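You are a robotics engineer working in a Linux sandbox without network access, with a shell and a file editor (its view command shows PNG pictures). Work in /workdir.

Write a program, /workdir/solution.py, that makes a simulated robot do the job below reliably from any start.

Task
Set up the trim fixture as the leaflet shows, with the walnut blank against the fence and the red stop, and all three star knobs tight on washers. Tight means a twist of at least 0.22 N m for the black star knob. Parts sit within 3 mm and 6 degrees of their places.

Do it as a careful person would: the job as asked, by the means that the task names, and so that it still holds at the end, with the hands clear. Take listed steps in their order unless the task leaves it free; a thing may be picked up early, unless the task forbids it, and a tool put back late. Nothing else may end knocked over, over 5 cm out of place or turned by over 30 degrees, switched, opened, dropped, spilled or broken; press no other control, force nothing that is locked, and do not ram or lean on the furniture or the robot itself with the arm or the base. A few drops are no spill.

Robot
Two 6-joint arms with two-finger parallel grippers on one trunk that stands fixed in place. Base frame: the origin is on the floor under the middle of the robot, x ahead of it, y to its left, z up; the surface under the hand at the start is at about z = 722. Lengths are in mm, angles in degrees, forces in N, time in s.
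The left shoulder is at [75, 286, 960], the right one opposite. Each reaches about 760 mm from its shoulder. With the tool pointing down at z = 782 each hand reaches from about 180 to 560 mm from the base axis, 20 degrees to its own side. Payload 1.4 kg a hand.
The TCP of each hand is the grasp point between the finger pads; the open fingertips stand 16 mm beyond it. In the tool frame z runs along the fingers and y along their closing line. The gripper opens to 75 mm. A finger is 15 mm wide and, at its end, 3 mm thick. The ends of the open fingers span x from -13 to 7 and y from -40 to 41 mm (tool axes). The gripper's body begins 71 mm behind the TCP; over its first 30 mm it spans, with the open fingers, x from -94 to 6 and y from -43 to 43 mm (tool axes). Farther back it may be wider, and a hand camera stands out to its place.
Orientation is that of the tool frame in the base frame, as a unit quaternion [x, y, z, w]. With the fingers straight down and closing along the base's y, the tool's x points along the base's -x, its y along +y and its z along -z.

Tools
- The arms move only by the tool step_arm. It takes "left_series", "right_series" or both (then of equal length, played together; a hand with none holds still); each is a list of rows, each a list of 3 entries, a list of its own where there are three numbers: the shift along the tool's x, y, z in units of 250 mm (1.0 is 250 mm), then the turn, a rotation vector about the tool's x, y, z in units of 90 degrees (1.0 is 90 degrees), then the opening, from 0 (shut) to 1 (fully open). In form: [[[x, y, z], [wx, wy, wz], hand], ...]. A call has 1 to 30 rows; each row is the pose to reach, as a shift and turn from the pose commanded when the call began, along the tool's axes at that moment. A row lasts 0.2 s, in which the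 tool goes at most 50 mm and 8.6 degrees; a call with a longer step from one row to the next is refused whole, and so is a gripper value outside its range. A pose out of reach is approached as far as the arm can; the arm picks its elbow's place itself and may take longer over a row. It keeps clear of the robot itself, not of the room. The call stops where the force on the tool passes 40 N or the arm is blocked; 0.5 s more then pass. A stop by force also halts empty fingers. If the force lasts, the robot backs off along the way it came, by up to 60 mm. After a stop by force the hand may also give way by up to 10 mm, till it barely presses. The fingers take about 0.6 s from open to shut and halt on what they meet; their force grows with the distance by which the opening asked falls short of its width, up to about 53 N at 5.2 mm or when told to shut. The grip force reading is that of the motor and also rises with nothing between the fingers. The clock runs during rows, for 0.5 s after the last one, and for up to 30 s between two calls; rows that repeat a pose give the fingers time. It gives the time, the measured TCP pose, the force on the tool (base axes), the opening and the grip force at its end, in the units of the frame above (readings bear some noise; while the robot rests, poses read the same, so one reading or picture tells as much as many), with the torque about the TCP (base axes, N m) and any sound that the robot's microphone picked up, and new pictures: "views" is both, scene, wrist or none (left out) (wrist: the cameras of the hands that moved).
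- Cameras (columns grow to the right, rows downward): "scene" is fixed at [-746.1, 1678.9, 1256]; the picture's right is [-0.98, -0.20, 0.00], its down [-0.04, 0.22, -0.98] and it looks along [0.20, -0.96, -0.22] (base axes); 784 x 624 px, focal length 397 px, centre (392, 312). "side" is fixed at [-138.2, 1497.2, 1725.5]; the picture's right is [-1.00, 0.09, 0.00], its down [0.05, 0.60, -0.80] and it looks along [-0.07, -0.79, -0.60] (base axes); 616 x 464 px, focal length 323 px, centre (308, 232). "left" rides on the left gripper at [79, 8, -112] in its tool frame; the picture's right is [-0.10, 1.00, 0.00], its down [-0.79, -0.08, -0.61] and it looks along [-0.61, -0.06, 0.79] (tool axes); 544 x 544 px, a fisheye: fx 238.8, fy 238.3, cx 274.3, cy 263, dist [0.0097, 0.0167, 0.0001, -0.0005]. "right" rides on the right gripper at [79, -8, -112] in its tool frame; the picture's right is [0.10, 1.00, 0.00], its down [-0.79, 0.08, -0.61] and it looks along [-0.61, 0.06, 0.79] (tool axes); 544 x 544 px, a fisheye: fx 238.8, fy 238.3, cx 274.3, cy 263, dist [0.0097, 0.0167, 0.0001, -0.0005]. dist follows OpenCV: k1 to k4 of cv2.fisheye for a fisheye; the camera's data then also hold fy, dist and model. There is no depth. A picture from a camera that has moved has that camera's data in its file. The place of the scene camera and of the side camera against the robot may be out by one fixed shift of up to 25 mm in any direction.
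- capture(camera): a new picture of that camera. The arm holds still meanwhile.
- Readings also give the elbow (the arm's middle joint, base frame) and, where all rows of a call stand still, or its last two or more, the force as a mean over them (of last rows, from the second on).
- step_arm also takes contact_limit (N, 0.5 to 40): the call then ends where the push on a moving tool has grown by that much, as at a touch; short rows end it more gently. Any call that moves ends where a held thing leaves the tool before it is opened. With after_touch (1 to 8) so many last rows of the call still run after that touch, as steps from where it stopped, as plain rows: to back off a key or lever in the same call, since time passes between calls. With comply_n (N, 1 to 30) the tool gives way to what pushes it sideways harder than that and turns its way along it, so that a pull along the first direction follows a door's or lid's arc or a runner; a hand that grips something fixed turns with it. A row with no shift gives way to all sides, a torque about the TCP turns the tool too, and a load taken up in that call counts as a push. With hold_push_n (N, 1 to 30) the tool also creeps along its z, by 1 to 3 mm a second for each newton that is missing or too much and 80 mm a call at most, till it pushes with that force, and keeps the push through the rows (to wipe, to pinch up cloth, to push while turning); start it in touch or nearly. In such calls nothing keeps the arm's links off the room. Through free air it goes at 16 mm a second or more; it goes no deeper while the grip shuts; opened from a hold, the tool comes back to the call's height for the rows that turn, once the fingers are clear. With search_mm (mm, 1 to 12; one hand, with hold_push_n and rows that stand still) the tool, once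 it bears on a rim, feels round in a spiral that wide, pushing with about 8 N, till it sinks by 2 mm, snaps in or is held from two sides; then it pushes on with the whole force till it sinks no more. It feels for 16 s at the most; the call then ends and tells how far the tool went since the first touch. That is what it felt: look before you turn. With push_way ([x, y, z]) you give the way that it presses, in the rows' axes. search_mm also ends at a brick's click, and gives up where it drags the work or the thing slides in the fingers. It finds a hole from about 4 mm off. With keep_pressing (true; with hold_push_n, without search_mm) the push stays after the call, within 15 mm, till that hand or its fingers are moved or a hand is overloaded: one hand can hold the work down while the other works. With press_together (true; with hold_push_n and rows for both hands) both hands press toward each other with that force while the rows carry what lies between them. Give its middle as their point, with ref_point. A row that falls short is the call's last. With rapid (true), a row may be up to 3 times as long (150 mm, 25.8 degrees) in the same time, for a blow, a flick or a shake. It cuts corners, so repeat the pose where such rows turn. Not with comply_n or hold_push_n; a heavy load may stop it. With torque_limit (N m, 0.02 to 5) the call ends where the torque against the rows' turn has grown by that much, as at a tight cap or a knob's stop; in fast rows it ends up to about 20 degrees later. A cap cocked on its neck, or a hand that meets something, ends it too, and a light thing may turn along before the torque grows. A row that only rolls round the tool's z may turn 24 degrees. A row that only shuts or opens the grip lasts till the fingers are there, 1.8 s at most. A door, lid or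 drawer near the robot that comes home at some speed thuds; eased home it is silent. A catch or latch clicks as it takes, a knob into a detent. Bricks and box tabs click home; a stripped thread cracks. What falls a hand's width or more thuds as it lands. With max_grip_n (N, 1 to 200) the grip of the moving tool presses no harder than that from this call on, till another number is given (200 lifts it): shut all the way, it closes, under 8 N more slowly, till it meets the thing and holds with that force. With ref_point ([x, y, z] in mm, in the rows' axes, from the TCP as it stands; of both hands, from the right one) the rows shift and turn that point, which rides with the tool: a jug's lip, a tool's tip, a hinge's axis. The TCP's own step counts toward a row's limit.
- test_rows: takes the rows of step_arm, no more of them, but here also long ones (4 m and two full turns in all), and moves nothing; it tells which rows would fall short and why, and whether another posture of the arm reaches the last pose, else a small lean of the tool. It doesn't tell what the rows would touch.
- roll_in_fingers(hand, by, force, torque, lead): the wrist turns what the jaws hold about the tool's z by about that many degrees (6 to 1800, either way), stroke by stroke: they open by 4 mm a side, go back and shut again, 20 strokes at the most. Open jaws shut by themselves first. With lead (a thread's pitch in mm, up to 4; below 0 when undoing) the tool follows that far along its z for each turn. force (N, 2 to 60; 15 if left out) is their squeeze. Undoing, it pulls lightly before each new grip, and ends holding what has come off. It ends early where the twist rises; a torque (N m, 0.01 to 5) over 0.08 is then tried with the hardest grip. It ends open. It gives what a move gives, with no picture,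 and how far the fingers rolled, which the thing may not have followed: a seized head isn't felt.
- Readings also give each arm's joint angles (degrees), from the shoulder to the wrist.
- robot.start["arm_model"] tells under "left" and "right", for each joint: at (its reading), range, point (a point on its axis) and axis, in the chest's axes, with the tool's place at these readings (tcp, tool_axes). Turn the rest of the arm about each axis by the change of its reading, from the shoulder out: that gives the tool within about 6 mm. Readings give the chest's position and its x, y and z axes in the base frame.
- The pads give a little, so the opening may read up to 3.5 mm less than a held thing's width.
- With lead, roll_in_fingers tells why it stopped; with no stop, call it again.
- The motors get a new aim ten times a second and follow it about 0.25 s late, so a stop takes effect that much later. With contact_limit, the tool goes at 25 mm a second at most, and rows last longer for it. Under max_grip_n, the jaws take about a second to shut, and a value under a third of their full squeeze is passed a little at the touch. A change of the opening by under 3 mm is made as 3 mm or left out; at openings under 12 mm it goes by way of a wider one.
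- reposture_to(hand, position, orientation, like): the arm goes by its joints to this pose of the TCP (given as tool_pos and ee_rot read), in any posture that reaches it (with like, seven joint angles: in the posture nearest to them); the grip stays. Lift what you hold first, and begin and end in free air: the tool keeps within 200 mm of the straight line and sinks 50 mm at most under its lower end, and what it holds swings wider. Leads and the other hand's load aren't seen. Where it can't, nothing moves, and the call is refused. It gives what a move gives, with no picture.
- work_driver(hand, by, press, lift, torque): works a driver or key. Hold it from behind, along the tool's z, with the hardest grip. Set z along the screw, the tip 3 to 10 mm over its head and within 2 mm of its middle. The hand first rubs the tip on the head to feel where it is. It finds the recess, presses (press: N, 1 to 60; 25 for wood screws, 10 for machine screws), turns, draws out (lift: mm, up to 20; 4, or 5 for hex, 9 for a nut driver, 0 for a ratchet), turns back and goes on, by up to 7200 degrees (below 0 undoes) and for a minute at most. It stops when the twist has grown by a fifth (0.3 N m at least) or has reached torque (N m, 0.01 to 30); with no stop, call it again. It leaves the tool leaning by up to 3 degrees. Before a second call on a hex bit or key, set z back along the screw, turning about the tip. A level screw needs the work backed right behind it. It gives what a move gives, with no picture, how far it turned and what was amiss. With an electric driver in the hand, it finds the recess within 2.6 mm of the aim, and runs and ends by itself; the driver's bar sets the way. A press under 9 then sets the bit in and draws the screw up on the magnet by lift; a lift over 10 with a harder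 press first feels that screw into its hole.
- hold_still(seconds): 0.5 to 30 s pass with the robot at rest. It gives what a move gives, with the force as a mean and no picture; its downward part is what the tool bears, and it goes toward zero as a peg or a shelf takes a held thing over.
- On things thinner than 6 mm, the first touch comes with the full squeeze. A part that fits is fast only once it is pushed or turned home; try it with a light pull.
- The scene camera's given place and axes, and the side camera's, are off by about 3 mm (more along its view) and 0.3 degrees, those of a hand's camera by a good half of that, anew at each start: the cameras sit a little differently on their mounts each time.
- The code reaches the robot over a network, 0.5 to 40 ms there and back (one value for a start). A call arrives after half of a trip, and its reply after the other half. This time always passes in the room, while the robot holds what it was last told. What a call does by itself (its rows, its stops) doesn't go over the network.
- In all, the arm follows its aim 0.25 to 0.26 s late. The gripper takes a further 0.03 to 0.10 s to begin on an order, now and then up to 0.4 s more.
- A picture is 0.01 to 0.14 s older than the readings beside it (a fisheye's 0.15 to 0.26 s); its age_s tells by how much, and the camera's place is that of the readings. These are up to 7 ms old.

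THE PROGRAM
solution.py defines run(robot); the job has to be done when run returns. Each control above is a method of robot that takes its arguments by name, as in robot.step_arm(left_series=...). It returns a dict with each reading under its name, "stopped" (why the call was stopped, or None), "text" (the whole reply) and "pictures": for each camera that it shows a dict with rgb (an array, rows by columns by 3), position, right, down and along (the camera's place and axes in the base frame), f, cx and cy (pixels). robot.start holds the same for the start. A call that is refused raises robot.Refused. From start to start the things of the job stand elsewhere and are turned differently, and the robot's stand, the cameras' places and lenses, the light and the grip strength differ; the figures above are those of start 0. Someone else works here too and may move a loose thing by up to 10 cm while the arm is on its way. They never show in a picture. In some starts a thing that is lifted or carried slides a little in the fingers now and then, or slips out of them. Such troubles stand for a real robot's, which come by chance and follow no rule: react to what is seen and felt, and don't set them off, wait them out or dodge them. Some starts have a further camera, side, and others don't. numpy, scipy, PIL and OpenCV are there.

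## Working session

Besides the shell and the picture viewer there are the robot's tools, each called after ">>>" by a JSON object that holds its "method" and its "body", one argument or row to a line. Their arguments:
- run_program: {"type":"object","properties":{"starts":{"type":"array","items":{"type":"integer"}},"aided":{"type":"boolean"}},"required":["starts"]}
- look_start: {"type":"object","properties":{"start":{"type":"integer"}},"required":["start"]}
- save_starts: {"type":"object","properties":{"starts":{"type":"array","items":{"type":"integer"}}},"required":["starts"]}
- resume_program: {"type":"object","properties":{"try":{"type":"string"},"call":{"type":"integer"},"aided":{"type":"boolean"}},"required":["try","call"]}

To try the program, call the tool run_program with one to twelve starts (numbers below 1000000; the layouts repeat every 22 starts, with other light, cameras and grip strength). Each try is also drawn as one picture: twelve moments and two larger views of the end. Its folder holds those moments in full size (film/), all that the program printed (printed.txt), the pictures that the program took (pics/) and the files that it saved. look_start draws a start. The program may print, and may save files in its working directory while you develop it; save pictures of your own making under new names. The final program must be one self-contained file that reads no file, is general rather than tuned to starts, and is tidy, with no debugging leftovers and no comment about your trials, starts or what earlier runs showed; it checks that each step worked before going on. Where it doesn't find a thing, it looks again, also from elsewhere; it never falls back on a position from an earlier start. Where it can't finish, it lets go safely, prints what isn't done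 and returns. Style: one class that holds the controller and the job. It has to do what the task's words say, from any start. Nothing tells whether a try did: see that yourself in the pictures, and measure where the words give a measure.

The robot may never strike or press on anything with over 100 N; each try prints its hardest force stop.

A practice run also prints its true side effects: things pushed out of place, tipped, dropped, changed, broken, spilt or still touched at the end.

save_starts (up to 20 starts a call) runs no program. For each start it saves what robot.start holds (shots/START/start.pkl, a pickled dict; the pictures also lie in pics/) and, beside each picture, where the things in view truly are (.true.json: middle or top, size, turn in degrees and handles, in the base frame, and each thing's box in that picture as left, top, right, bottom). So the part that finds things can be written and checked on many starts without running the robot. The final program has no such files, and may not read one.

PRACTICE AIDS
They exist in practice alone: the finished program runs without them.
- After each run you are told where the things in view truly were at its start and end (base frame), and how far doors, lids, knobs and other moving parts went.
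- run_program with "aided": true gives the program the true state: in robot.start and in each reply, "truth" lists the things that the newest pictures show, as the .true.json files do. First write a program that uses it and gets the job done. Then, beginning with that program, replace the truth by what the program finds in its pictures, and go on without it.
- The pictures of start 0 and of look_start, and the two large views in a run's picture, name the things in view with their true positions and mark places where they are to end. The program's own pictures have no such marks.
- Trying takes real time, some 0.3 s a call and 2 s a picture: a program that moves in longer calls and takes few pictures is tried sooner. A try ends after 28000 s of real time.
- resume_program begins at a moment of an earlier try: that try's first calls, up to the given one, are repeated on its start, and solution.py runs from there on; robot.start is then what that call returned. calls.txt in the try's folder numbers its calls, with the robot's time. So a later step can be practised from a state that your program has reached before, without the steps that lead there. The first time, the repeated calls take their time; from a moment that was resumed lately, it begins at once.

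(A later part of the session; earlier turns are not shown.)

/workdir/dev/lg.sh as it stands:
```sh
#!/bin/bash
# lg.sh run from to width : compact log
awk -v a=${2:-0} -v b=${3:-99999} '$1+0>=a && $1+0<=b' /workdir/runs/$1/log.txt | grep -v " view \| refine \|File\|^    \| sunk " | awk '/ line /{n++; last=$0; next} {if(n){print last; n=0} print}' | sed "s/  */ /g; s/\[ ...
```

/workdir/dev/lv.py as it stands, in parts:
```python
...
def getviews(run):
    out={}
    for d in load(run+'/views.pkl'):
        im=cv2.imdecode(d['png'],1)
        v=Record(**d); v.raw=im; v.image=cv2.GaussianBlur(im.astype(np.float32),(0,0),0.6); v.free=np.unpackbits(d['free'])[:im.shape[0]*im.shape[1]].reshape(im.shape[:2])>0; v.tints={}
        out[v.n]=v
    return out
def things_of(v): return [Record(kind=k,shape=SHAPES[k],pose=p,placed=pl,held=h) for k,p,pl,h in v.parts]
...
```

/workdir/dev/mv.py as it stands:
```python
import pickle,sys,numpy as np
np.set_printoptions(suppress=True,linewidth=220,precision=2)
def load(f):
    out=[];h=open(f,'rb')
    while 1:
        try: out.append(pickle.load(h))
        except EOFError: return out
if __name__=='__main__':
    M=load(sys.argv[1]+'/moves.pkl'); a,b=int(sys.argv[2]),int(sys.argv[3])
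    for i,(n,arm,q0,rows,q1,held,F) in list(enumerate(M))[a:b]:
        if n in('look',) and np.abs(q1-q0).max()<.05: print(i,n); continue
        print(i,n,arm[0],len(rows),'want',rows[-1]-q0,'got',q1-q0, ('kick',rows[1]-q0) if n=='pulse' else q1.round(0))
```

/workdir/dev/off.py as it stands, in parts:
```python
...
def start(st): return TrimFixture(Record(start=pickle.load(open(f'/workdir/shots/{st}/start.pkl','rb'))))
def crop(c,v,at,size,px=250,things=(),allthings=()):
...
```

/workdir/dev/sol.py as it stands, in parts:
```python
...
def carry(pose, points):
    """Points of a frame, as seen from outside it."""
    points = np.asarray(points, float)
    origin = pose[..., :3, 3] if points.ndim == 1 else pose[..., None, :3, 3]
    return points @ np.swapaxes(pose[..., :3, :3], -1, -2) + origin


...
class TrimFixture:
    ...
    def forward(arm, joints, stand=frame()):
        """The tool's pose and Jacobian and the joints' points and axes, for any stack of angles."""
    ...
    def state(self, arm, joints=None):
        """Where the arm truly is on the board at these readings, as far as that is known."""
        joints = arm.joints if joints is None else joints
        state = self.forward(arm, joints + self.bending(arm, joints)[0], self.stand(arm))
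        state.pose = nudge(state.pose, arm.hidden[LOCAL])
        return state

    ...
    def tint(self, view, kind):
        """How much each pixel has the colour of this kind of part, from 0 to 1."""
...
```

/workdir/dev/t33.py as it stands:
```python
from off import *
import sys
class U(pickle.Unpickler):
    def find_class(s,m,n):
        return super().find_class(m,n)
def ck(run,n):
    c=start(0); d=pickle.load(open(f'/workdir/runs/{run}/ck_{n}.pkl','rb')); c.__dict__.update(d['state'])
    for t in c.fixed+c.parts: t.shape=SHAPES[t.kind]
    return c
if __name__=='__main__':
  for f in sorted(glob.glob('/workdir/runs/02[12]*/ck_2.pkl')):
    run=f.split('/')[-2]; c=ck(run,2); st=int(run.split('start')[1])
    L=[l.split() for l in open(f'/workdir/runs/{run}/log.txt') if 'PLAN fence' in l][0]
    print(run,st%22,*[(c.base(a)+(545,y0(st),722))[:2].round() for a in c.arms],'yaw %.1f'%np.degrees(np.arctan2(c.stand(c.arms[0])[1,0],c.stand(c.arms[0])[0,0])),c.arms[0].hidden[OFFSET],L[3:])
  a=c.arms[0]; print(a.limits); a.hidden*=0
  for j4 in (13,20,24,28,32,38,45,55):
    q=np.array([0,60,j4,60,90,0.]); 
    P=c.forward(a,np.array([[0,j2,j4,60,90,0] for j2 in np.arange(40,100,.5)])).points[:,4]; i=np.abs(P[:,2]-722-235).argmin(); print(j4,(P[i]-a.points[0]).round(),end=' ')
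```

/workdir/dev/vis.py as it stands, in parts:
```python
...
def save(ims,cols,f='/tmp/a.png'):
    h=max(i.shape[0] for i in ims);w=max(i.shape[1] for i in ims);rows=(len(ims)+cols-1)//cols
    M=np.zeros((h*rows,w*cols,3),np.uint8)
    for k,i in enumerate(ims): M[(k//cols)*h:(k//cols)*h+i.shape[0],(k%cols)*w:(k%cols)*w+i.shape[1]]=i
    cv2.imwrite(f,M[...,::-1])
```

>>> {"method": "run_program", "body": {
  "starts": [281,278,269,272,270,271,274,277,279,280,283,285],
  "aided": true
}}

```text
start 281: the program ran to its end; ended at 2260 s after 1112 calls; force stops 0; side effects: none; picture: runs/024_start281/film.png
truly, at the start (base frame, mm): brass dowel pin middle [460.0, -83.0, 759.0], turned -90.0 degrees; brass dowel pin middle [460.0, -127.0, 759.0], turned -90.0 degrees; beech fence bar middle [545.0, 445.0, 749.0], turned 0.0 degrees; red stop block middle [688.0, -31.0, 742.0], turned 118.0 degrees; walnut edging blank middle [545.0, 505.0, 744.0], turned 0.0 degrees; yellow featherboard middle [473.0, 613.0, 742.0], turned -139.0 degrees; thick steel washer middle [460.0, -22.0, 743.0], turned -90.0 degrees; thick steel washer middle [515.0, -22.0, 743.0], turned -90.0 degrees; thick steel washer middle [570.0, -22.0, 743.0], turned -90.0 degrees; black star knob middle [362.0, -3.0, 734.0], turned 30.0 degrees; black star knob middle [507.0, -147.0, 746.0], turned 66.0 degrees; black star knob middle [620.0, -117.0, 746.0], turned -59.0 degrees; studded fixture plate middle [510.0, 240.0, 759.0], turned -90.0 degrees; fixture parts board middle [545.0, 240.0, 735.0], turned -90.0 degrees
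truly, at the end (base frame, mm): brass dowel pin middle [558.0, 340.0, 764.0], turned -44.0 degrees; brass dowel pin middle [558.0, 140.0, 764.0], turned -68.0 degrees; beech fence bar middle [558.0, 241.0, 766.0], turned -90.0 degrees; red stop block middle [507.0, 128.0, 759.0], turned -90.0 degrees; walnut edging blank middle [537.0, 260.0, 761.0], turned -90.0 degrees; yellow featherboard middle [500.0, 275.0, 759.0], turned -90.0 degrees; thick steel washer middle [486.0, 320.0, 768.0], turned 64.0 degrees; thick steel washer middle [485.0, 230.0, 768.0], turned -75.0 degrees; black star knob middle [486.0, 320.0, 782.0], turned 66.0 degrees; black star knob middle [494.0, 128.0, 782.0], turned 154.0 degrees; black star knob middle [486.0, 230.0, 782.0], turned -16.0 degrees; studded fixture plate middle [510.0, 240.0, 759.0], turned -90.0 degrees; fixture parts board middle [545.0, 240.0, 735.0], turned -90.0 degrees
Trying again, since the stop is no longer where it was.
The trim fixture is set up.

start 278: the program ran to its end; ended at 562 s after 272 calls; force stops 0; side effects: none; picture: runs/024_start278/film.png
truly, at the start (base frame, mm): brass dowel pin middle [460.0, -183.0, 759.0], turned -90.0 degrees; brass dowel pin middle [460.0, -227.0, 759.0], turned -90.0 degrees; beech fence bar middle [545.0, 345.0, 749.0], turned 0.0 degrees; red stop block middle [652.0, 124.0, 742.0], turned -71.0 degrees; walnut edging blank middle [545.0, 405.0, 744.0], turned 0.0 degrees; yellow featherboard middle [501.0, 533.0, 742.0], turned -105.0 degrees; thick steel washer middle [460.0, -122.0, 743.0], turned -90.0 degrees; thick steel washer middle [515.0, -122.0, 743.0], turned -90.0 degrees; thick steel washer middle [570.0, -122.0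, 743.0], turned -90.0 degrees; black star knob middle [366.0, -54.0, 737.0], turned -138.0 degrees; black star knob middle [510.0, -195.0, 746.0], turned 57.0 degrees; black star knob middle [629.0, -239.0, 746.0], turned -25.0 degrees; studded fixture plate middle [510.0, 140.0, 759.0], turned -90.0 degrees; fixture parts board middle [545.0, 140.0, 735.0], turned -90.0 degrees
truly, at the end (base frame, mm): brass dowel pin middle [558.0, 240.0, 764.0], turned -45.0 degrees; brass dowel pin middle [558.0, 40.0, 764.0], turned -75.0 degrees; beech fence bar middle [297.0, 180.0, 737.0], turned -85.0 degrees; red stop block middle [652.0, 124.0, 742.0], turned -71.0 degrees; walnut edging blank middle [545.0, 405.0, 744.0], turned 0.0 degrees; yellow featherboard middle [501.0, 533.0, 742.0], turned -105.0 degrees; thick steel washer middle [460.0, -122.0, 743.0], turned -90.0 degrees; thick steel washer middle [515.0, -122.0, 743.0], turned -90.0 degrees; thick steel washer middle [570.0, -122.0, 743.0], turned -90.0 degrees; black star knob middle [366.0, -54.0, 737.0], turned -138.0 degrees; black star knob middle [510.0, -195.0, 746.0], turned 57.0 degrees; black star knob middle [629.0, -239.0, 746.0], turned -25.0 degrees; studded fixture plate middle [510.0, 140.0, 759.0], turned -90.0 degrees
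Trying again, since the jaws missed the fence.
Trying again, since the jaws missed the fence.
Trying again, since the jaws missed the fence.
Trying again, since the jaws missed the fence.
Trying again, since the jaws missed the fence.
Trying again, since the jaws missed the fence.
Trying again, since the jaws missed the fence.
Gave up, since it went wrong too often. Not done: fence, stop, blank, featherboard, washer, washer, washer, knob, knob, knob.

start 269: the program ran to its end; ended at 2175 s after 1045 calls; force stops 0; side effects: none; picture: runs/024_start269/film.png
truly, at the start (base frame, mm): brass dowel pin middle [460.0, -283.0, 759.0], turned -90.0 degrees; brass dowel pin middle [460.0, -327.0, 759.0], turned -90.0 degrees; beech fence bar middle [545.0, 245.0, 749.0], turned 0.0 degrees; red stop block middle [606.0, -156.0, 742.0], turned 84.0 degrees; walnut edging blank middle [545.0, 305.0, 744.0], turned 0.0 degrees; yellow featherboard middle [630.0, 413.0, 742.0], turned -59.0 degrees; thick steel washer middle [460.0, -222.0, 743.0], turned -90.0 degrees; thick steel washer middle [515.0, -222.0, 743.0], turned -90.0 degrees; thick steel washer middle [570.0, -222.0, 743.0], turned -90.0 degrees; black star knob middle [365.0, -151.0, 739.0], turned 80.0 degrees; black star knob middle [532.0, -315.0, 746.0], turned -86.0 degrees; black star knob middle [642.0, -278.0, 746.0], turned 6.0 degrees; studded fixture plate middle [510.0, 40.0, 759.0], turned -90.0 degrees; fixture parts board middle [545.0, 40.0, 735.0], turned -90.0 degrees
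truly, at the end (base frame, mm): brass dowel pin middle [557.0, -60.0, 764.0], turned -58.0 degrees; beech fence bar middle [558.0, 40.0, 766.0], turned 90.0 degrees; red stop block middle [506.0, -72.0, 759.0], turned -90.0 degrees; walnut edging blank middle [537.0, 60.0, 761.0], turned -90.0 degrees; yellow featherboard middle [501.0, 76.0, 759.0], turned -90.0 degrees; thick steel washer middle [486.0, 119.0, 768.0], turned -63.0 degrees; thick steel washer middle [485.0, 30.0, 768.0], turned -77.0 degrees; thick steel washer middle [493.0, -72.0, 768.0], turned -78.0 degrees; black star knob middle [486.0, 120.0, 782.0], turned 35.0 degrees; black star knob middle [493.0, -72.0, 782.0], turned -31.0 degrees; black star knob middle [485.0, 30.0, 782.0], turned 28.0 degrees
Trying again, since the left arm was stopped: stopped in row 8 (left hand): the held thing left the tool; the commanded pose is now the measured one.
The trim fixture is set up.

start 272: the program ran to its end; ended at 2219 s after 1078 calls; force stops 0; side effects: none; picture: runs/024_start272/film.png
truly, at the start (base frame, mm): brass dowel pin middle [460.0, -183.0, 759.0], turned -90.0 degrees; brass dowel pin middle [460.0, -227.0, 759.0], turned -90.0 degrees; beech fence bar middle [545.0, 345.0, 749.0], turned 0.0 degrees; red stop block middle [655.0, 4.0, 742.0], turned 142.0 degrees; walnut edging blank middle [545.0, 405.0, 744.0], turned 0.0 degrees; yellow featherboard middle [605.0, 546.0, 741.0], turned 48.0 degrees; thick steel washer middle [460.0, -122.0, 743.0], turned -90.0 degrees; thick steel washer middle [515.0, -122.0, 743.0], turned -90.0 degrees; black star knob middle [372.0, -69.0, 735.0], turned -25.0 degrees; black star knob middle [510.0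, -236.0, 746.0], turned 60.0 degrees; black star knob middle [596.0, -243.0, 746.0], turned -169.0 degrees; studded fixture plate middle [510.0, 140.0, 759.0], turned -90.0 degrees; fixture parts board middle [545.0, 140.0, 735.0], turned -90.0 degrees
truly, at the end (base frame, mm): brass dowel pin middle [558.0, 240.0, 764.0], turned -47.0 degrees; brass dowel pin middle [558.0, 40.0, 764.0], turned -79.0 degrees; beech fence bar middle [558.0, 140.0, 766.0], turned 90.0 degrees; red stop block middle [506.0, 28.0, 759.0], turned -90.0 degrees; walnut edging blank middle [537.0, 160.0, 761.0], turned -90.0 degrees; yellow featherboard middle [500.0, 176.0, 759.0], turned -90.0 degrees; thick steel washer middle [486.0, 220.0, 768.0], turned -76.0 degrees; thick steel washer middle [486.0, 131.0, 768.0], turned -64.0 degrees; thick steel washer middle [493.0, 28.0, 768.0], turned -78.0 degrees; black star knob middle [486.0, 220.0, 782.0], turned -74.0 degrees; black star knob middle [486.0, 130.0, 782.0], turned 164.0 degrees; black star knob middle [494.0, 28.0, 782.0], turned -152.0 degrees; studded fixture plate middle [510.0, 140.0, 759.0], turned -90.0 degrees
The trim fixture is set up.

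start 270: the program ran to its end; ended at 2123 s after 1025 calls; force stops 0; side effects: none; picture: runs/024_start270/film.png
truly, at the start (base frame, mm): brass dowel pin middle [460.0, -83.0, 759.0], turned -90.0 degrees; brass dowel pin middle [460.0, -127.0, 759.0], turned -90.0 degrees; beech fence bar middle [545.0, 445.0, 749.0], turned 0.0 degrees; red stop block middle [621.0, 218.0, 742.0], turned 0.0 degrees; walnut edging blank middle [545.0, 505.0, 744.0], turned 0.0 degrees; yellow featherboard middle [598.0, 618.0, 742.0], turned 75.0 degrees; thick steel washer middle [460.0, -22.0, 743.0], turned -90.0 degrees; thick steel washer middle [515.0, -22.0, 743.0], turned -90.0 degrees; thick steel washer middle [570.0, -22.0, 743.0], turned -90.0 degrees; black star knob middle [390.0, 32.0, 746.0], turned -84.0 degrees; black star knob middle [514.0, -146.0, 746.0], turned -154.0 degrees; black star knob middle [618.0, -116.0, 746.0], turned 124.0 degrees; studded fixture plate middle [510.0, 240.0, 759.0], turned -90.0 degrees; fixture parts board middle [545.0, 240.0, 735.0], turned -90.0 degrees
truly, at the end (base frame, mm): brass dowel pin middle [558.0, 341.0, 764.0], turned -45.0 degrees; brass dowel pin middle [558.0, 141.0, 764.0], turned -58.0 degrees; beech fence bar middle [558.0, 241.0, 766.0], turned -90.0 degrees; red stop block middle [507.0, 128.0, 759.0], turned -91.0 degrees; walnut edging blank middle [537.0, 260.0, 761.0], turned -90.0 degrees; yellow featherboard middle [500.0, 275.0, 759.0], turned -90.0 degrees; thick steel washer middle [486.0, 320.0, 768.0], turned 58.0 degrees; thick steel washer middle [486.0, 230.0, 768.0], turned -75.0 degrees; thick steel washer middle [494.0, 129.0, 768.0], turned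 -76.0 degrees; black star knob middle [486.0, 320.0, 782.0], turned -60.0 degrees; black star knob middle [494.0, 128.0, 782.0], turned -71.0 degrees; black star knob middle [486.0, 230.0, 782.0], turned -135.0 degrees; studded fixture plate middle [510.0, 240.0, 759.0], turned -90.0 degrees; fixture parts board middle [545.0, 240.0, 735.0], turned -90.0 degrees
The trim fixture is set up.

start 271: the program ran to its end; ended at 425 s after 228 calls; force stops 0; side effects: none; picture: runs/024_start271/film.png
truly, at the start (base frame, mm): brass dowel pin middle [460.0, -233.0, 759.0], turned -90.0 degrees; brass dowel pin middle [460.0, -277.0, 759.0], turned -90.0 degrees; beech fence bar middle [535.0, 302.0, 749.0], turned 177.0 degrees; red stop block middle [663.0, -144.0, 742.0], turned 56.0 degrees; walnut edging blank middle [545.0, 355.0, 744.0], turned 0.0 degrees; yellow featherboard middle [511.0, 474.0, 742.0], turned -36.0 degrees; thick steel washer middle [460.0, -172.0, 743.0], turned -90.0 degrees; thick steel washer middle [515.0, -172.0, 743.0], turned -90.0 degrees; thick steel washer middle [570.0, -172.0, 743.0], turned -90.0 degrees; black star knob middle [387.0, -112.0, 746.0], turned -99.0 degrees; black star knob middle [530.0, -245.0, 746.0], turned 0.0 degrees; black star knob middle [599.0, -272.0, 746.0], turned 127.0 degrees; studded fixture plate middle [510.0, 90.0, 759.0], turned -90.0 degrees; fixture parts board middle [545.0, 90.0, 735.0], turned -90.0 degrees
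truly, at the end (base frame, mm): brass dowel pin middle [558.0, 190.0, 764.0], turned -75.0 degrees; brass dowel pin middle [460.0, -277.0, 759.0], turned -90.0 degrees; beech fence bar middle [535.0, 302.0, 749.0], turned 177.0 degrees; red stop block middle [333.0, -181.0, 730.0], turned -60.0 degrees; walnut edging blank middle [545.0, 355.0, 744.0], turned 0.0 degrees; yellow featherboard middle [511.0, 474.0, 742.0], turned -36.0 degrees; thick steel washer middle [460.0, -172.0, 743.0], turned -90.0 degrees; thick steel washer middle [515.0, -172.0, 743.0], turned -90.0 degrees; thick steel washer middle [570.0, -172.0, 743.0], turned -90.0 degrees; black star knob middle [387.0, -112.0, 746.0], turned -99.0 degrees; black star knob middle [530.0, -245.0, 746.0], turned 0.0 degrees; black star knob middle [599.0, -272.0, 746.0], turned 127.0 degrees
Trying again, since the pin is no longer where it was.
Trying again, since the pin is no longer where it was.
Trying again, since the pin is no longer where it was.
Trying again, since the pin is no longer where it was.
Trying again, since the pin is no longer where it was.
Trying again, since the pin is no longer where it was.
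Trying again, since the pin is no longer where it was.
Gave up, since it went wrong too often. Not done: pin, fence, stop, blank, featherboard, washer, washer, washer, knob, knob, knob.

start 274: the program ran to its end; ended at 2203 s after 1058 calls; force stops 0; side effects: none; picture: runs/024_start274/film.png
truly, at the start (base frame, mm): brass dowel pin middle [460.0, -183.0, 759.0], turned -90.0 degrees; brass dowel pin middle [460.0, -227.0, 759.0], turned -90.0 degrees; beech fence bar middle [545.0, 345.0, 749.0], turned 0.0 degrees; red stop block middle [657.0, 37.0, 742.0], turned -83.0 degrees; walnut edging blank middle [545.0, 405.0, 744.0], turned 0.0 degrees; yellow featherboard middle [507.0, 512.0, 742.0], turned -47.0 degrees; thick steel washer middle [460.0, -122.0, 743.0], turned -90.0 degrees; thick steel washer middle [515.0, -122.0, 743.0], turned -90.0 degrees; thick steel washer middle [570.0, -122.0, 743.0], turned -90.0 degrees; black star knob middle [386.0, -91.0, 746.0], turned 43.0 degrees; black star knob middle [530.0, -195.0, 746.0], turned 0.0 degrees; black star knob middle [587.0, -259.0, 746.0], turned -46.0 degrees; studded fixture plate middle [510.0, 140.0, 759.0], turned -90.0 degrees; fixture parts board middle [545.0, 140.0, 735.0], turned -90.0 degrees
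truly, at the end (base frame, mm): brass dowel pin middle [557.0, 40.0, 764.0], turned -75.0 degrees; beech fence bar middle [557.0, 141.0, 766.0], turned -90.0 degrees; red stop block middle [506.0, 28.0, 759.0], turned -90.0 degrees; walnut edging blank middle [536.0, 160.0, 761.0], turned -90.0 degrees; yellow featherboard middle [500.0, 175.0, 759.0], turned -90.0 degrees; thick steel washer middle [494.0, 28.0, 768.0], turned -62.0 degrees; black star knob middle [486.0, 220.0, 782.0], turned 105.0 degrees; black star knob middle [486.0, 130.0, 782.0], turned 92.0 degrees; black star knob middle [493.0, 28.0, 782.0], turned -26.0 degrees; studded fixture plate middle [510.0, 140.0, 759.0], turned -90.0 degrees; fixture parts board middle [545.0, 140.0, 735.0], turned -90.0 degrees
Trying again, since the left arm was stopped: stopped in row 9 (left hand): the held thing left the tool; the commanded pose is now the measured one.
The trim fixture is set up.

start 277: the program ran to its end; ended at 2251 s after 1114 calls; force stops 0; side effects: none; picture: runs/024_start277/film.png
truly, at the start (base frame, mm): brass dowel pin middle [460.0, -283.0, 759.0], turned -90.0 degrees; brass dowel pin middle [460.0, -327.0, 759.0], turned -90.0 degrees; beech fence bar middle [545.0, 245.0, 749.0], turned 0.0 degrees; red stop block middle [639.0, 145.0, 742.0], turned 108.0 degrees; walnut edging blank middle [614.0, 362.0, 744.0], turned 0.0 degrees; yellow featherboard middle [480.0, 422.0, 742.0], turned -9.0 degrees; thick steel washer middle [460.0, -222.0, 743.0], turned -90.0 degrees; thick steel washer middle [515.0, -222.0, 743.0], turned -90.0 degrees; thick steel washer middle [570.0, -222.0, 743.0], turned -90.0 degrees; black star knob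 middle [428.0, -157.0, 746.0], turned 176.0 degrees; black star knob middle [507.0, -300.0, 746.0], turned 21.0 degrees; black star knob middle [626.0, -339.0, 746.0], turned 112.0 degrees
truly, at the end (base frame, mm): brass dowel pin middle [557.0, -60.0, 764.0], turned -60.0 degrees; beech fence bar middle [558.0, 41.0, 766.0], turned 90.0 degrees; red stop block middle [507.0, -72.0, 759.0], turned -90.0 degrees; walnut edging blank middle [537.0, 60.0, 761.0], turned -90.0 degrees; yellow featherboard middle [500.0, 76.0, 759.0], turned -90.0 degrees; thick steel washer middle [485.0, 120.0, 768.0], turned -61.0 degrees; thick steel washer middle [485.0, 30.0, 768.0], turned -61.0 degrees; thick steel washer middle [493.0, -72.0, 768.0], turned -75.0 degrees; black star knob middle [485.0, 120.0, 782.0], turned -157.0 degrees; black star knob middle [485.0, 30.0, 782.0], turned 29.0 degrees; black star knob middle [493.0, -72.0, 782.0], turned 150.0 degrees
The trim fixture is set up.

start 279: the program ran to its end; ended at 2109 s after 1036 calls; force stops 0; side effects: none; picture: runs/024_start279/film.png
truly, at the start (base frame, mm): brass dowel pin middle [460.0, -233.0, 759.0], turned -90.0 degrees; brass dowel pin middle [460.0, -277.0, 759.0], turned -90.0 degrees; beech fence bar middle [545.0, 295.0, 749.0], turned 0.0 degrees; red stop block middle [647.0, 6.0, 742.0], turned 51.0 degrees; walnut edging blank middle [545.0, 355.0, 744.0], turned 0.0 degrees; yellow featherboard middle [589.0, 457.0, 742.0], turned 55.0 degrees; thick steel washer middle [460.0, -172.0, 743.0], turned -90.0 degrees; thick steel washer middle [515.0, -172.0, 743.0], turned -90.0 degrees; thick steel washer middle [570.0, -172.0, 743.0], turned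 -90.0 degrees; black star knob middle [499.0, -107.0, 746.0], turned -66.0 degrees; black star knob middle [538.0, -231.0, 746.0], turned -27.0 degrees; black star knob middle [607.0, -275.0, 746.0], turned -54.0 degrees; studded fixture plate middle [510.0, 90.0, 759.0], turned -90.0 degrees; fixture parts board middle [545.0, 90.0, 735.0], turned -90.0 degrees
truly, at the end (base frame, mm): brass dowel pin middle [557.0, -10.0, 764.0], turned -57.0 degrees; beech fence bar middle [556.0, 90.0, 766.0], turned 90.0 degrees; red stop block middle [506.0, -22.0, 759.0], turned -90.0 degrees; walnut edging blank middle [535.0, 110.0, 761.0], turned -90.0 degrees; yellow featherboard middle [499.0, 125.0, 759.0], turned -90.0 degrees; thick steel washer middle [484.0, 170.0, 768.0], turned -75.0 degrees; thick steel washer middle [493.0, -23.0, 768.0], turned -76.0 degrees; black star knob middle [485.0, 170.0, 782.0], turned -27.0 degrees; black star knob middle [485.0, 80.0, 782.0], turned -25.0 degrees; black star knob middle [493.0, -22.0, 782.0], turned -32.0 degrees; studded fixture plate middle [509.0, 90.0, 759.0], turned -90.0 degrees
The trim fixture is set up.

start 280: the program ran to its end; ended at 2033 s after 1012 calls; force stops 0; side effects: none; picture: runs/024_start280/film.png
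truly, at the start (base frame, mm): brass dowel pin middle [460.0, -183.0, 759.0], turned -90.0 degrees; brass dowel pin middle [460.0, -227.0, 759.0], turned -90.0 degrees; beech fence bar middle [545.0, 345.0, 749.0], turned 0.0 degrees; red stop block middle [649.0, 162.0, 742.0], turned -143.0 degrees; walnut edging blank middle [545.0, 405.0, 744.0], turned 0.0 degrees; yellow featherboard middle [575.0, 512.0, 742.0], turned -35.0 degrees; thick steel washer middle [460.0, -122.0, 743.0], turned -90.0 degrees; thick steel washer middle [515.0, -122.0, 743.0], turned -90.0 degrees; thick steel washer middle [570.0, -122.0, 743.0], turned -90.0 degrees; black star knob middle [470.0, -65.0, 746.0], turned 0.0 degrees; black star knob middle [549.0, -244.0, 746.0], turned -63.0 degrees; black star knob middle [620.0, -170.0, 746.0], turned 36.0 degrees; studded fixture plate middle [510.0, 140.0, 759.0], turned -90.0 degrees; fixture parts board middle [545.0, 140.0, 735.0], turned -90.0 degrees
truly, at the end (base frame, mm): brass dowel pin middle [558.0, 240.0, 764.0], turned -46.0 degrees; brass dowel pin middle [557.0, 40.0, 764.0], turned -59.0 degrees; beech fence bar middle [557.0, 141.0, 766.0], turned 90.0 degrees; red stop block middle [506.0, 28.0, 759.0], turned -91.0 degrees; walnut edging blank middle [536.0, 160.0, 761.0], turned -90.0 degrees; yellow featherboard middle [500.0, 176.0, 759.0], turned -90.0 degrees; thick steel washer middle [485.0, 220.0, 768.0], turned -76.0 degrees; thick steel washer middle [486.0, 130.0, 768.0], turned -77.0 degrees; thick steel washer middle [494.0, 29.0, 768.0], turned -77.0 degrees; black star knob middle [486.0, 220.0, 782.0], turned 50.0 degrees; black star knob middle [493.0, 28.0, 782.0], turned -32.0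 degrees; black star knob middle [485.0, 130.0, 782.0], turned 105.0 degrees; studded fixture plate middle [509.0, 140.0, 759.0], turned -90.0 degrees; fixture parts board middle [545.0, 140.0, 735.0], turned -90.0 degrees
The trim fixture is set up.

start 283: the program ran to its end; ended at 2278 s after 1123 calls; force stops 0; side effects: none; picture: runs/024_start283/film.png
truly, at the start (base frame, mm): brass dowel pin middle [460.0, -133.0, 759.0], turned -90.0 degrees; brass dowel pin middle [460.0, -177.0, 759.0], turned -90.0 degrees; beech fence bar middle [542.0, 380.0, 749.0], turned 2.0 degrees; red stop block middle [663.0, 129.0, 742.0], turned -36.0 degrees; walnut edging blank middle [545.0, 455.0, 744.0], turned 0.0 degrees; yellow featherboard middle [578.0, 599.0, 740.0], turned 172.0 degrees; thick steel washer middle [460.0, -72.0, 743.0], turned -90.0 degrees; thick steel washer middle [515.0, -72.0, 743.0], turned -90.0 degrees; thick steel washer middle [570.0, -72.0, 743.0], turned -90.0 degrees; black star knob middle [421.0, -7.0, 746.0], turned -12.0 degrees; black star knob middle [551.0, -170.0, 746.0], turned 61.0 degrees; black star knob middle [638.0, -104.0, 746.0], turned -25.0 degrees; studded fixture plate middle [510.0, 190.0, 759.0], turned -90.0 degrees; fixture parts board middle [545.0, 190.0, 735.0], turned -90.0 degrees
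truly, at the end (base frame, mm): brass dowel pin middle [558.0, 91.0, 764.0], turned -59.0 degrees; beech fence bar middle [557.0, 191.0, 766.0], turned -90.0 degrees; red stop block middle [507.0, 78.0, 759.0], turned -89.0 degrees; walnut edging blank middle [536.0, 211.0, 761.0], turned 90.0 degrees; yellow featherboard middle [500.0, 225.0, 759.0], turned -90.0 degrees; thick steel washer middle [487.0, 270.0, 768.0], turned -60.0 degrees; thick steel washer middle [485.0, 180.0, 768.0], turned -75.0 degrees; thick steel washer middle [493.0, 78.0, 768.0], turned -63.0 degrees; black star knob middle [486.0, 270.0, 782.0], turned 5.0 degrees; black star knob middle [494.0, 78.0, 782.0], turned 105.0 degrees; black star knob middle [486.0, 180.0, 782.0], turned -15.0 degrees; studded fixture plate middle [510.0, 190.0, 759.0], turned -90.0 degrees; fixture parts board middle [545.0, 190.0, 735.0], turned -90.0 degrees
Trying again, since the featherboard is no longer where it was.
Trying again, since the featherboard is no longer where it was.
The trim fixture is set up.

start 285: the program ran to its end; ended at 2116 s after 1037 calls; force stops 0; side effects: none; picture: runs/024_start285/film.png
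truly, at the start (base frame, mm): brass dowel pin middle [460.0, -183.0, 759.0], turned -90.0 degrees; brass dowel pin middle [460.0, -227.0, 759.0], turned -90.0 degrees; beech fence bar middle [545.0, 345.0, 749.0], turned 0.0 degrees; red stop block middle [656.0, -26.0, 742.0], turned 37.0 degrees; walnut edging blank middle [545.0, 405.0, 744.0], turned 0.0 degrees; yellow featherboard middle [507.0, 518.0, 742.0], turned 104.0 degrees; thick steel washer middle [460.0, -122.0, 743.0], turned -90.0 degrees; thick steel washer middle [515.0, -122.0, 743.0], turned -90.0 degrees; thick steel washer middle [570.0, -122.0, 743.0], turned -90.0 degrees; black star knob middle [470.0, -65.0, 746.0], turned 0.0 degrees; black star knob middle [530.0, -195.0, 746.0], turned 0.0 degrees; black star knob middle [631.0, -171.0, 746.0], turned 23.0 degrees; studded fixture plate middle [510.0, 140.0, 759.0], turned -90.0 degrees; fixture parts board middle [545.0, 140.0, 735.0], turned -90.0 degrees
truly, at the end (base frame, mm): brass dowel pin middle [558.0, 240.0, 764.0], turned -46.0 degrees; brass dowel pin middle [557.0, 40.0, 764.0], turned -75.0 degrees; beech fence bar middle [557.0, 140.0, 766.0], turned -90.0 degrees; red stop block middle [506.0, 29.0, 759.0], turned -90.0 degrees; walnut edging blank middle [536.0, 161.0, 761.0], turned -90.0 degrees; yellow featherboard middle [500.0, 175.0, 759.0], turned -90.0 degrees; thick steel washer middle [485.0, 221.0, 768.0], turned -76.0 degrees; thick steel washer middle [485.0, 130.0, 768.0], turned -65.0 degrees; thick steel washer middle [493.0, 28.0, 768.0], turned -61.0 degrees; black star knob middle [486.0, 220.0, 782.0], turned 50.0 degrees; black star knob middle [485.0, 130.0, 782.0], turned 84.0 degrees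; black star knob middle [493.0, 28.0, 782.0], turned 30.0 degrees; studded fixture plate middle [509.0, 140.0, 759.0], turned -90.0 degrees; fixture parts board middle [545.0, 140.0, 735.0], turned -90.0 degrees
The trim fixture is set up.
```

```bash
cd /workdir; dev/lg.sh 024_start278 120 230 200 | head -40; echo; dev/lg.sh 024_start271 26 200 200 | head -60
```

```text
121 gripped 29.7 [-0. 0.7 1. 0.2 -0.3 -0.2]
129 put [-2.7 0.7 0.9 -0.1 0.6 -0.1] [-1.8 -0.1 2.5]
135 fetch fence [-232.7 40.7 25. ] [((0.35), [-232, 40.5, 15.5])]
135 PLAN fence left 11.39 1.62 1
137 hover fence 0.36
137 hover-truth [-231.9 41.1 15.5] ([-232, 41, 15], -90, 0)
145 gripped 21.4 [-0.4 -1.3 -25.9 -2.3 -1. 0.2]
145 MISHAP the jaws missed the fence
155 fetch fence [-231.9 41.1 25. ] [((0.4), [-235, 40.6, 15.3])]
155 PLAN fence left 11.11 1.61 1
157 hover fence 0.35
157 hover-truth [-235.4 41.4 15.3] ([-235, 41, 15], -89, 0)
166 gripped 21.4 [-1.4 -0.4 -26.4 -2.4 -1. 0.1]
166 MISHAP the jaws missed the fence
176 fetch fence [-235.4 41.4 25. ] [((0.39), [-236.4, 40.4, 15.4])]
176 PLAN fence left 11.24 1.62 1
178 hover fence 0.36
178 hover-truth [-236.8 40.9 15.3] ([-237, 41, 15], -89, 0)
185 gripped 21.4 [-2.9 0.1 -26. -2.4 -0.2 0.7]
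185 MISHAP the jaws missed the fence
195 fetch fence [-236.8 40.9 25. ] [((0.37), [-237.1, 40.4, 15.4])]
195 PLAN fence left 11.28 1.61 1
197 hover fence 0.34
197 hover-truth [-237.4 40.8 15.4] ([-237, 40, 15], -88, 0)
204 gripped 21.4 [-1.5 -2.2 -25.8 -2.4 -1. 0.4]
204 MISHAP the jaws missed the fence
214 fetch fence [-237.4 40.8 25. ] [((0.38), [-238.4, 40.8, 15.4])]
214 PLAN fence left 11.57 1.6 1
216 hover fence 0.35
216 hover-truth [-238.9 41. 15.4] ([-239, 41, 15], -88, 0)
223 gripped 21.8 [-0.1 -2.1 -25.4 -2. -1.6 -0.5]
223 MISHAP the jaws missed the fence

28 survey [('fe', (0.6)), ('st', (0.65)), ('fe', (0.5)), ('bl', (0.56)), ('kn', (0.5)), ('kn', (0.49)), ('kn', (0.37)), ('pi', (0.47)), ('pi', (0.33)), ('wa', (0.58)), ('wa', (0.45)), ('wa', (0.35))]
36 fetch stop [118.7 -233.5 25. ] [((0.52), [118, -234, 20.4])]
36 PLAN stop right 13.33 5.1 3
36 DRAG right 1.31 [101.3 -224.3 45.2] [4.3 -184.2 45.2] [0.5 0.2 -0.8]
38 hover stop 0.58
38 hover-truth [118.2 -233.8 20.2] ([118, -234, 20], 56, 0)
43 pressed [-6.6 2.3 -1.6 0.4 1.4 0.5] [4.4 -0.3 8. ]
49 fetch stop [21.2 -193.7 25. ] [((0.59), [19.9, -192, 20.5])]
49 PLAN stop right 9.83 2.22 24
51 hover stop 0.75
51 hover-truth [20.5 -191.8 20.7] ([20, -192, 20], 57, 0)
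55 gripped 43.2 [-0.2 0.3 -1.2 -0.2 -0.1 0.2]
63 put [-2.3 -1.6 1.1 -0.2 0.4 0. ] [0.1 0.6 1.8]
65 == CKPT 0 t=166 real=300 cpu=48
74 fetch pin [-85. -323.1 25. ] [((0.32), [-85, -322.5, 34.5])]
74 PLAN pin right 16.11 0.68 2
76 hover pin 0.31
76 hover-truth [-83.7 -321.9 34.6] ([-85, -323, 37], -90, 0)
80 gripped 8.6 [0.9 0. -0.6 0.3 -0.2 -0.2]
82 lean 0.0 0
107 line 5 [-0.1 -0.2 0. -0.2 0.4 -3. ] 4.82
111 entered [1.4 0.5 -11. 0.1 -0.2 0. ] [-1.3 -0.6 -0.6]
117 fetch pin [14.1 -99.6 25. ] [((0.41), [12.4, -100.6, 41.6])]
117 PLAN pin left 8.6 2.59 1
120 hover pin 0.33
120 hover-truth [12.3 -100.2 41.6] ([13, -100, 42], -91, 0)
124 gripped 8.6 [-0.5 0.6 -0.6 0.2 0.1 -0.2]
126 lean 0.0 0
142 line 3 [0.2 0.2 0. 0.2 0.7 -1. ] 5.9
145 entered [-0.4 -0.1 -11.1 0.2 0.3 0. ] [-0.6 0.4 -0.5]
148 SEAT pin 0.42 [-0.1 -0.3 -0.9 0.1 -0.1 -0. ]
148 seat-truth 1 [12.6 99.8 41.1] ([13, 100, 42], -75, 0)
148 == CKPT 1 t=300 real=427 cpu=53
157 fetch pin [-85.2 -367.1 25. ] [((0.39), [-85.8, -367.1, 36.8])]
157 PLAN pin right 6.05 0.86 1
159 hover pin 0.07
159 hover-truth [-86.6 -366.7 36.8] ([-85, -367, 37], -90, 0)
159 MISHAP the pin is no longer where it was
167 fetch pin [-86.6 -366.7 25. ] [((0.39), [-85.8, -367.1, 36.8])]
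167 PLAN pin right 6.03 0.87 1
169 hover pin 0.08
169 hover-truth [-86.6 -367. 36.8] ([-85, -367, 37], -90, 0)
169 MISHAP the pin is no longer where it was
177 fetch pin [-86.6 -367. 25. ] [((0.39), [-85.9, -367.1, 36.8])]
177 PLAN pin right 6.05 0.87 1
179 hover pin 0.08
179 hover-truth [-86.6 -366.9 36.8] ([-85, -367, 37], -90, 0)
179 MISHAP the pin is no longer where it was
187 fetch pin [-86.6 -366.9 25. ] [((0.4), [-85.8, -367.1, 36.8])]
187 PLAN pin right 6.04 0.87 1
189 hover pin 0.06
189 hover-truth [-86.5 -367.3 36.8] ([-85, -367, 37], -90, 0)
189 MISHAP the pin is no longer where it was
197 fetch pin [-86.5 -367.3 25. ] [((0.37), [-85.8, -367, 36.8])]
197 PLAN pin right 6.02 0.87 1
199 hover pin 0.08
199 hover-truth [-86.5 -366.7 36.8] ([-85, -367, 37], -90, 0)
199 MISHAP the pin is no longer where it was
```

```bash
cd /workdir && grep -a " view " runs/024_start271/log.txt | awk '$1>=74 && $1<=170' ; cd dev; python3 - <<'E'
from t33 import *
from mv import load
M=load('/workdir/runs/024_start278/moves.pkl'); c=ck('024_start278',2); a=c.arms[0]
i0=[i for i,m in enumerate(M) if m[5]=='fence'][-1]
for i in range(i0-1,i0+14):
    n,arm,q0,rows,q1,held,F=M[i]; T=c.state(c.arms[arm=='right'],q1).pose; T0=c.forward(a,rows[-1]).pose
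    print(i,n,arm[0],len(rows),'end',rows[-1],'lag',q1-rows[-1],'tcp',T[:3,3],'z',T[:3,2].round(2),'x',T[:3,0].round(2),F, carry(T0,(90,0,-120)))
E
```

```text
74   view 20 r 245/402 [ 0.2  0.1  0.2 -0.   0.  -0. ]
76   view 21 r 278/456 [-0.8  0.2  0.3  0.1  0.1 -0.1]
81   view 22 r 234/406 [-0.3 -0.8 -0.5 -0.   0.1 -0.1]
84   view 23 r 194/407 [-0.7  0.2 -0.2 -0.2 -0.1  0.1]
86   view 24 r 135/380 [ 1.1  0.6  0.4 -0.1  0.1 -0.2]
91   view 25 r 197/381 [-0.3 -1.6 -0.2  0.  -0.1  0.1]
96   view 26 r 195/378 [ 0.8 -1.  -0.3 -0.  -0.  -0. ]
99   view 27 r 197/382 [-0.4 -0.   0.1  0.   0.   0.1]
104   view 28 r 196/382 [ 0.4 -0.2  0.1 -0.  -0.1 -0.1]
107   view 29 r 193/384 [-0.1 -0.1 -0.1 -0.  -0.  -0. ]
111   view 30 r 198/368 [ 0.  -0.1  0.2 -0.1  0.   0.1]
115   view 31 r 159/333 [ 0.1 -0.8  0.1 -0.1 -0.   0.1]
117   view 32 r 184/372 [ 0.1 -0.4  0.3 -0.1 -0.2 -0. ]
120   view 33 l 172/342 [-2.3 -0.1 -0.7  0.2 -0.1 -0.2]
125   view 34 l 194/370 [ 0.5  0.7 -0.6  0.1 -0.1  0. ]
128   view 35 l 224/427 [-0.7  1.8  0.  -0.  -0.1  0.1]
130   view 36 l 203/402 [-0.2 -0.5 -0.1 -0.  -0.   0. ]
135   view 37 l 188/369 [-0.  -0.4 -0.2  0.  -0.  -0.1]
140   view 38 l 179/354 [ 0.3  0.8  0.  -0.  -0.1  0. ]
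142   view 39 l 185/359 [-0.1 -0.  -0.1  0.  -0.   0. ]
145   view 40 l 179/366 [-0.4 -0.9  0.1  0.   0.  -0.1]
148   view 41 l 209/411 [ 0.1  0.7  0.  -0.1  0.   0.1]
155   view 42 r 205/301 [ 0.  -0.1  0.5  0.2  0.2 -0.1]
157   view 43 r 257/437 [-0.1  0.3 -0.1  0.   0.1 -0. ]
159   view 44 r 131/177 [ 0.4 -0.5 -0.1  0.3 -0.2 -0. ]
165   view 45 r 207/302 [-0.   0.3  0.1  0.1  0.2  0. ]
167   view 46 r 262/429 [-0.1  0.9 -0.  -0.1  0.   0.1]
169   view 47 r 125/179 [ 0.1 -0.2 -0.2  0.2 -0.1  0. ]
62 pulse l 4 end [ 23.13  28.76 129.45  21.72  76.65 -67.8 ] lag [ 0.1  -0.06  0.03  0.06  0.14 -0.  ] tcp [-228.89   42.4    21.66] z [ 0.01 -0.26 -0.97] x [ 0.    0.97 -0.26] [ 0.4  0.  -0.9] [326.88 305.64 838.55]
63 lower l 14 end [ 23.08  30.47 129.27  20.51  76.54 -67.8 ] lag [ 0.01 -0.66 -0.05  1.21 -0.13  0.  ] tcp [-230.8    42.8    16.83] z [-0.   -0.26 -0.97] x [-0.    0.97 -0.26] [-1.8  0.5  2.5] [327.31 305.55 830.89]
64 follow l 9 end [ 22.95  21.69 127.26  31.31  76.39 -67.85] lag [ 0.02  0.05  0.15 -0.02  0.03 -0.05] tcp [-229.91   42.89   61.4 ] z [ 0.   -0.26 -0.97] x [-0.    0.97 -0.26] [-1.5 -0.4 -0.3] [327.6  305.86 878.49]
65 follow l 10 end [ 28.65  20.49 113.91  42.35  86.04 -25.83] lag [-0.14 -0.11  0.58 -0.04  0.05 -0.17] tcp [-219.7    11.43  114.25] z [ 0.11 -0.14 -0.99] x [-0.59  0.79 -0.17] [-1.1  1.  -0.7] [276.   244.68 947.99]
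66 follow l 11 end [ 20.63  21.53 112.38  43.06  94.7   25.49] lag [-0.13  0.41 -0.07  0.23 -0.1  -0.29] tcp [-199.67   38.49  114.25] z [ 0.17  0.02 -0.99] x [-0.98 -0.11 -0.17] [-1.2  1.3 -0.1] [247.8  171.92 947.88]
67 follow l 16 end [ 42.08  51.28  96.63  67.08 119.19 -42.42] lag [-0.1   0.39 -0.33  0.24 -0.07  0.12] tcp [-231.68   53.97   64.29] z [ 0.    0.65 -0.76] x [-0.    0.76  0.65] [-0.4  1.1  0.2] [339.95 183.94 948.59]
68 pulse l 4 end [ 42.01  51.67  96.71  67.32 119.19 -41.98] lag [-0.03 -0.    0.04 -0.03 -0.01  0.08] tcp [-233.72   55.69   63.95] z [-0.    0.65 -0.76] x [-0.01  0.76  0.65] [0.1 0.4 0.2] [338.82 184.5  947.32]
69 follow l 10 end [ 42.15  58.02  96.31  60.67 119.2  -42.35] lag [ 0.02 -2.53 -0.43  4.53  0.32 -0.05] tcp [-233.78   56.22   43.19] z [-0.    0.66 -0.75] x [0.01 0.75 0.66] [-2.   1.3 11.7] [337.57 185.48 904.21]
70 follow l 9 end [ 42.17  58.5   95.89  61.11 119.28 -42.1 ] lag [-0.06 -2.73 -0.48  4.81  0.23 -0.1 ] tcp [-233.95   56.56   43.89] z [-0.01  0.66 -0.75] x [0.01 0.75 0.66] [-1.6  0.6 13.4] [337.72 184.68 903.41]
71 follow l 9 end [ 42.11  58.79  95.4   61.64 119.2  -41.87] lag [-0.02 -2.75 -0.49  4.93  0.29 -0.13] tcp [-233.98   56.54   44.47] z [-0.01  0.67 -0.74] x [0.01 0.74 0.67] [-3.1  1.9 12. ] [338.27 184.15 903.42]
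72 follow l 9 end [ 42.09  58.48  95.76  61.24 119.14 -42.  ] lag [ 0.06 -2.47 -0.77  5.24  0.34  0.  ] tcp [-234.14   56.28   44.35] z [-0.01  0.67 -0.74] x [0.01 0.74 0.67] [-0.5  1.5 13.8] [337.9  184.89 903.65]
73 follow l 9 end [ 42.14  58.48  95.83  61.17 119.25 -42.  ] lag [ 0.05 -2.47 -0.8   5.24  0.34  0.  ] tcp [-234.06   56.21   44.33] z [-0.01  0.67 -0.74] x [0.01 0.74 0.67] [-1.7  0.  13.5] [337.68 184.69 903.63]
74 follow l 9 end [ 42.2   58.48  95.88  61.12 119.35 -42.  ] lag [ 0.03 -2.49 -0.79  5.18  0.34 -0.1 ] tcp [-233.77   56.15   44.27] z [-0.01  0.67 -0.74] x [0.01 0.74 0.67] [-1.1 -0.4 13.2] [337.5  184.49 903.62]
75 follow l 9 end [ 42.19  49.12  95.74  72.44 120.55 -41.87] lag [-0.06  0.07  0.54 -0.25  0.24 -0.03] tcp [-233.54   59.09   89.37] z [ 0.    0.68 -0.73] x [0.01 0.73 0.68] [ 0.2 -0.1 -0.3] [341.51 180.47 973.06]
76 follow l 12 end [ 28.73  19.82 114.48  42.56  85.98 -25.86] lag [ 0.18 -0.02  0.11  0.12 -0.08  0.16] tcp [-222.04    9.26  116.94] z [ 0.1  -0.14 -0.98] x [-0.59  0.79 -0.18] [ 1.6 -0.3  0.7] [273.38 245.8  949.58]
```

```bash
cd /workdir/dev && export OMP_NUM_THREADS=1 OPENBLAS_NUM_THREADS=1; python3 - <<'E'
from lv import *
V=getviews('/workdir/runs/024_start271'); c=start(0); ims=[]
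for n in (21,43,44):
    v=V[n]; T=things_of(v); c.parts=T; at=(-85,-323 if n==21 else -367,40)
    ims.append(crop(c,v,at,110,300)); ims.append(crop(c,v,at,110,300,T+c.fixed))
    t=c.tint(v,'pin'); w=Record(**vars(v)); w.image=np.dstack([t*255]*3); ims.append(crop(c,w,at,110,300))
    ims.append(cv2.resize(v.raw,(300,300)))
save(ims,4)
E
grep -a "refine pin" ../runs/024_start271/log.txt | awk '$1==159 || $1==76'
```

```text
76   refine pin 14/25 [ 1.3  0.6  0.  -0.  -0.  -0. ] at [ -83.7 -321.9   34.6]
159   refine pin 2/11 [-0.8  0.4  0.  -0.  -0.  -0. ] at [ -86.6 -366.7   36.8]
```

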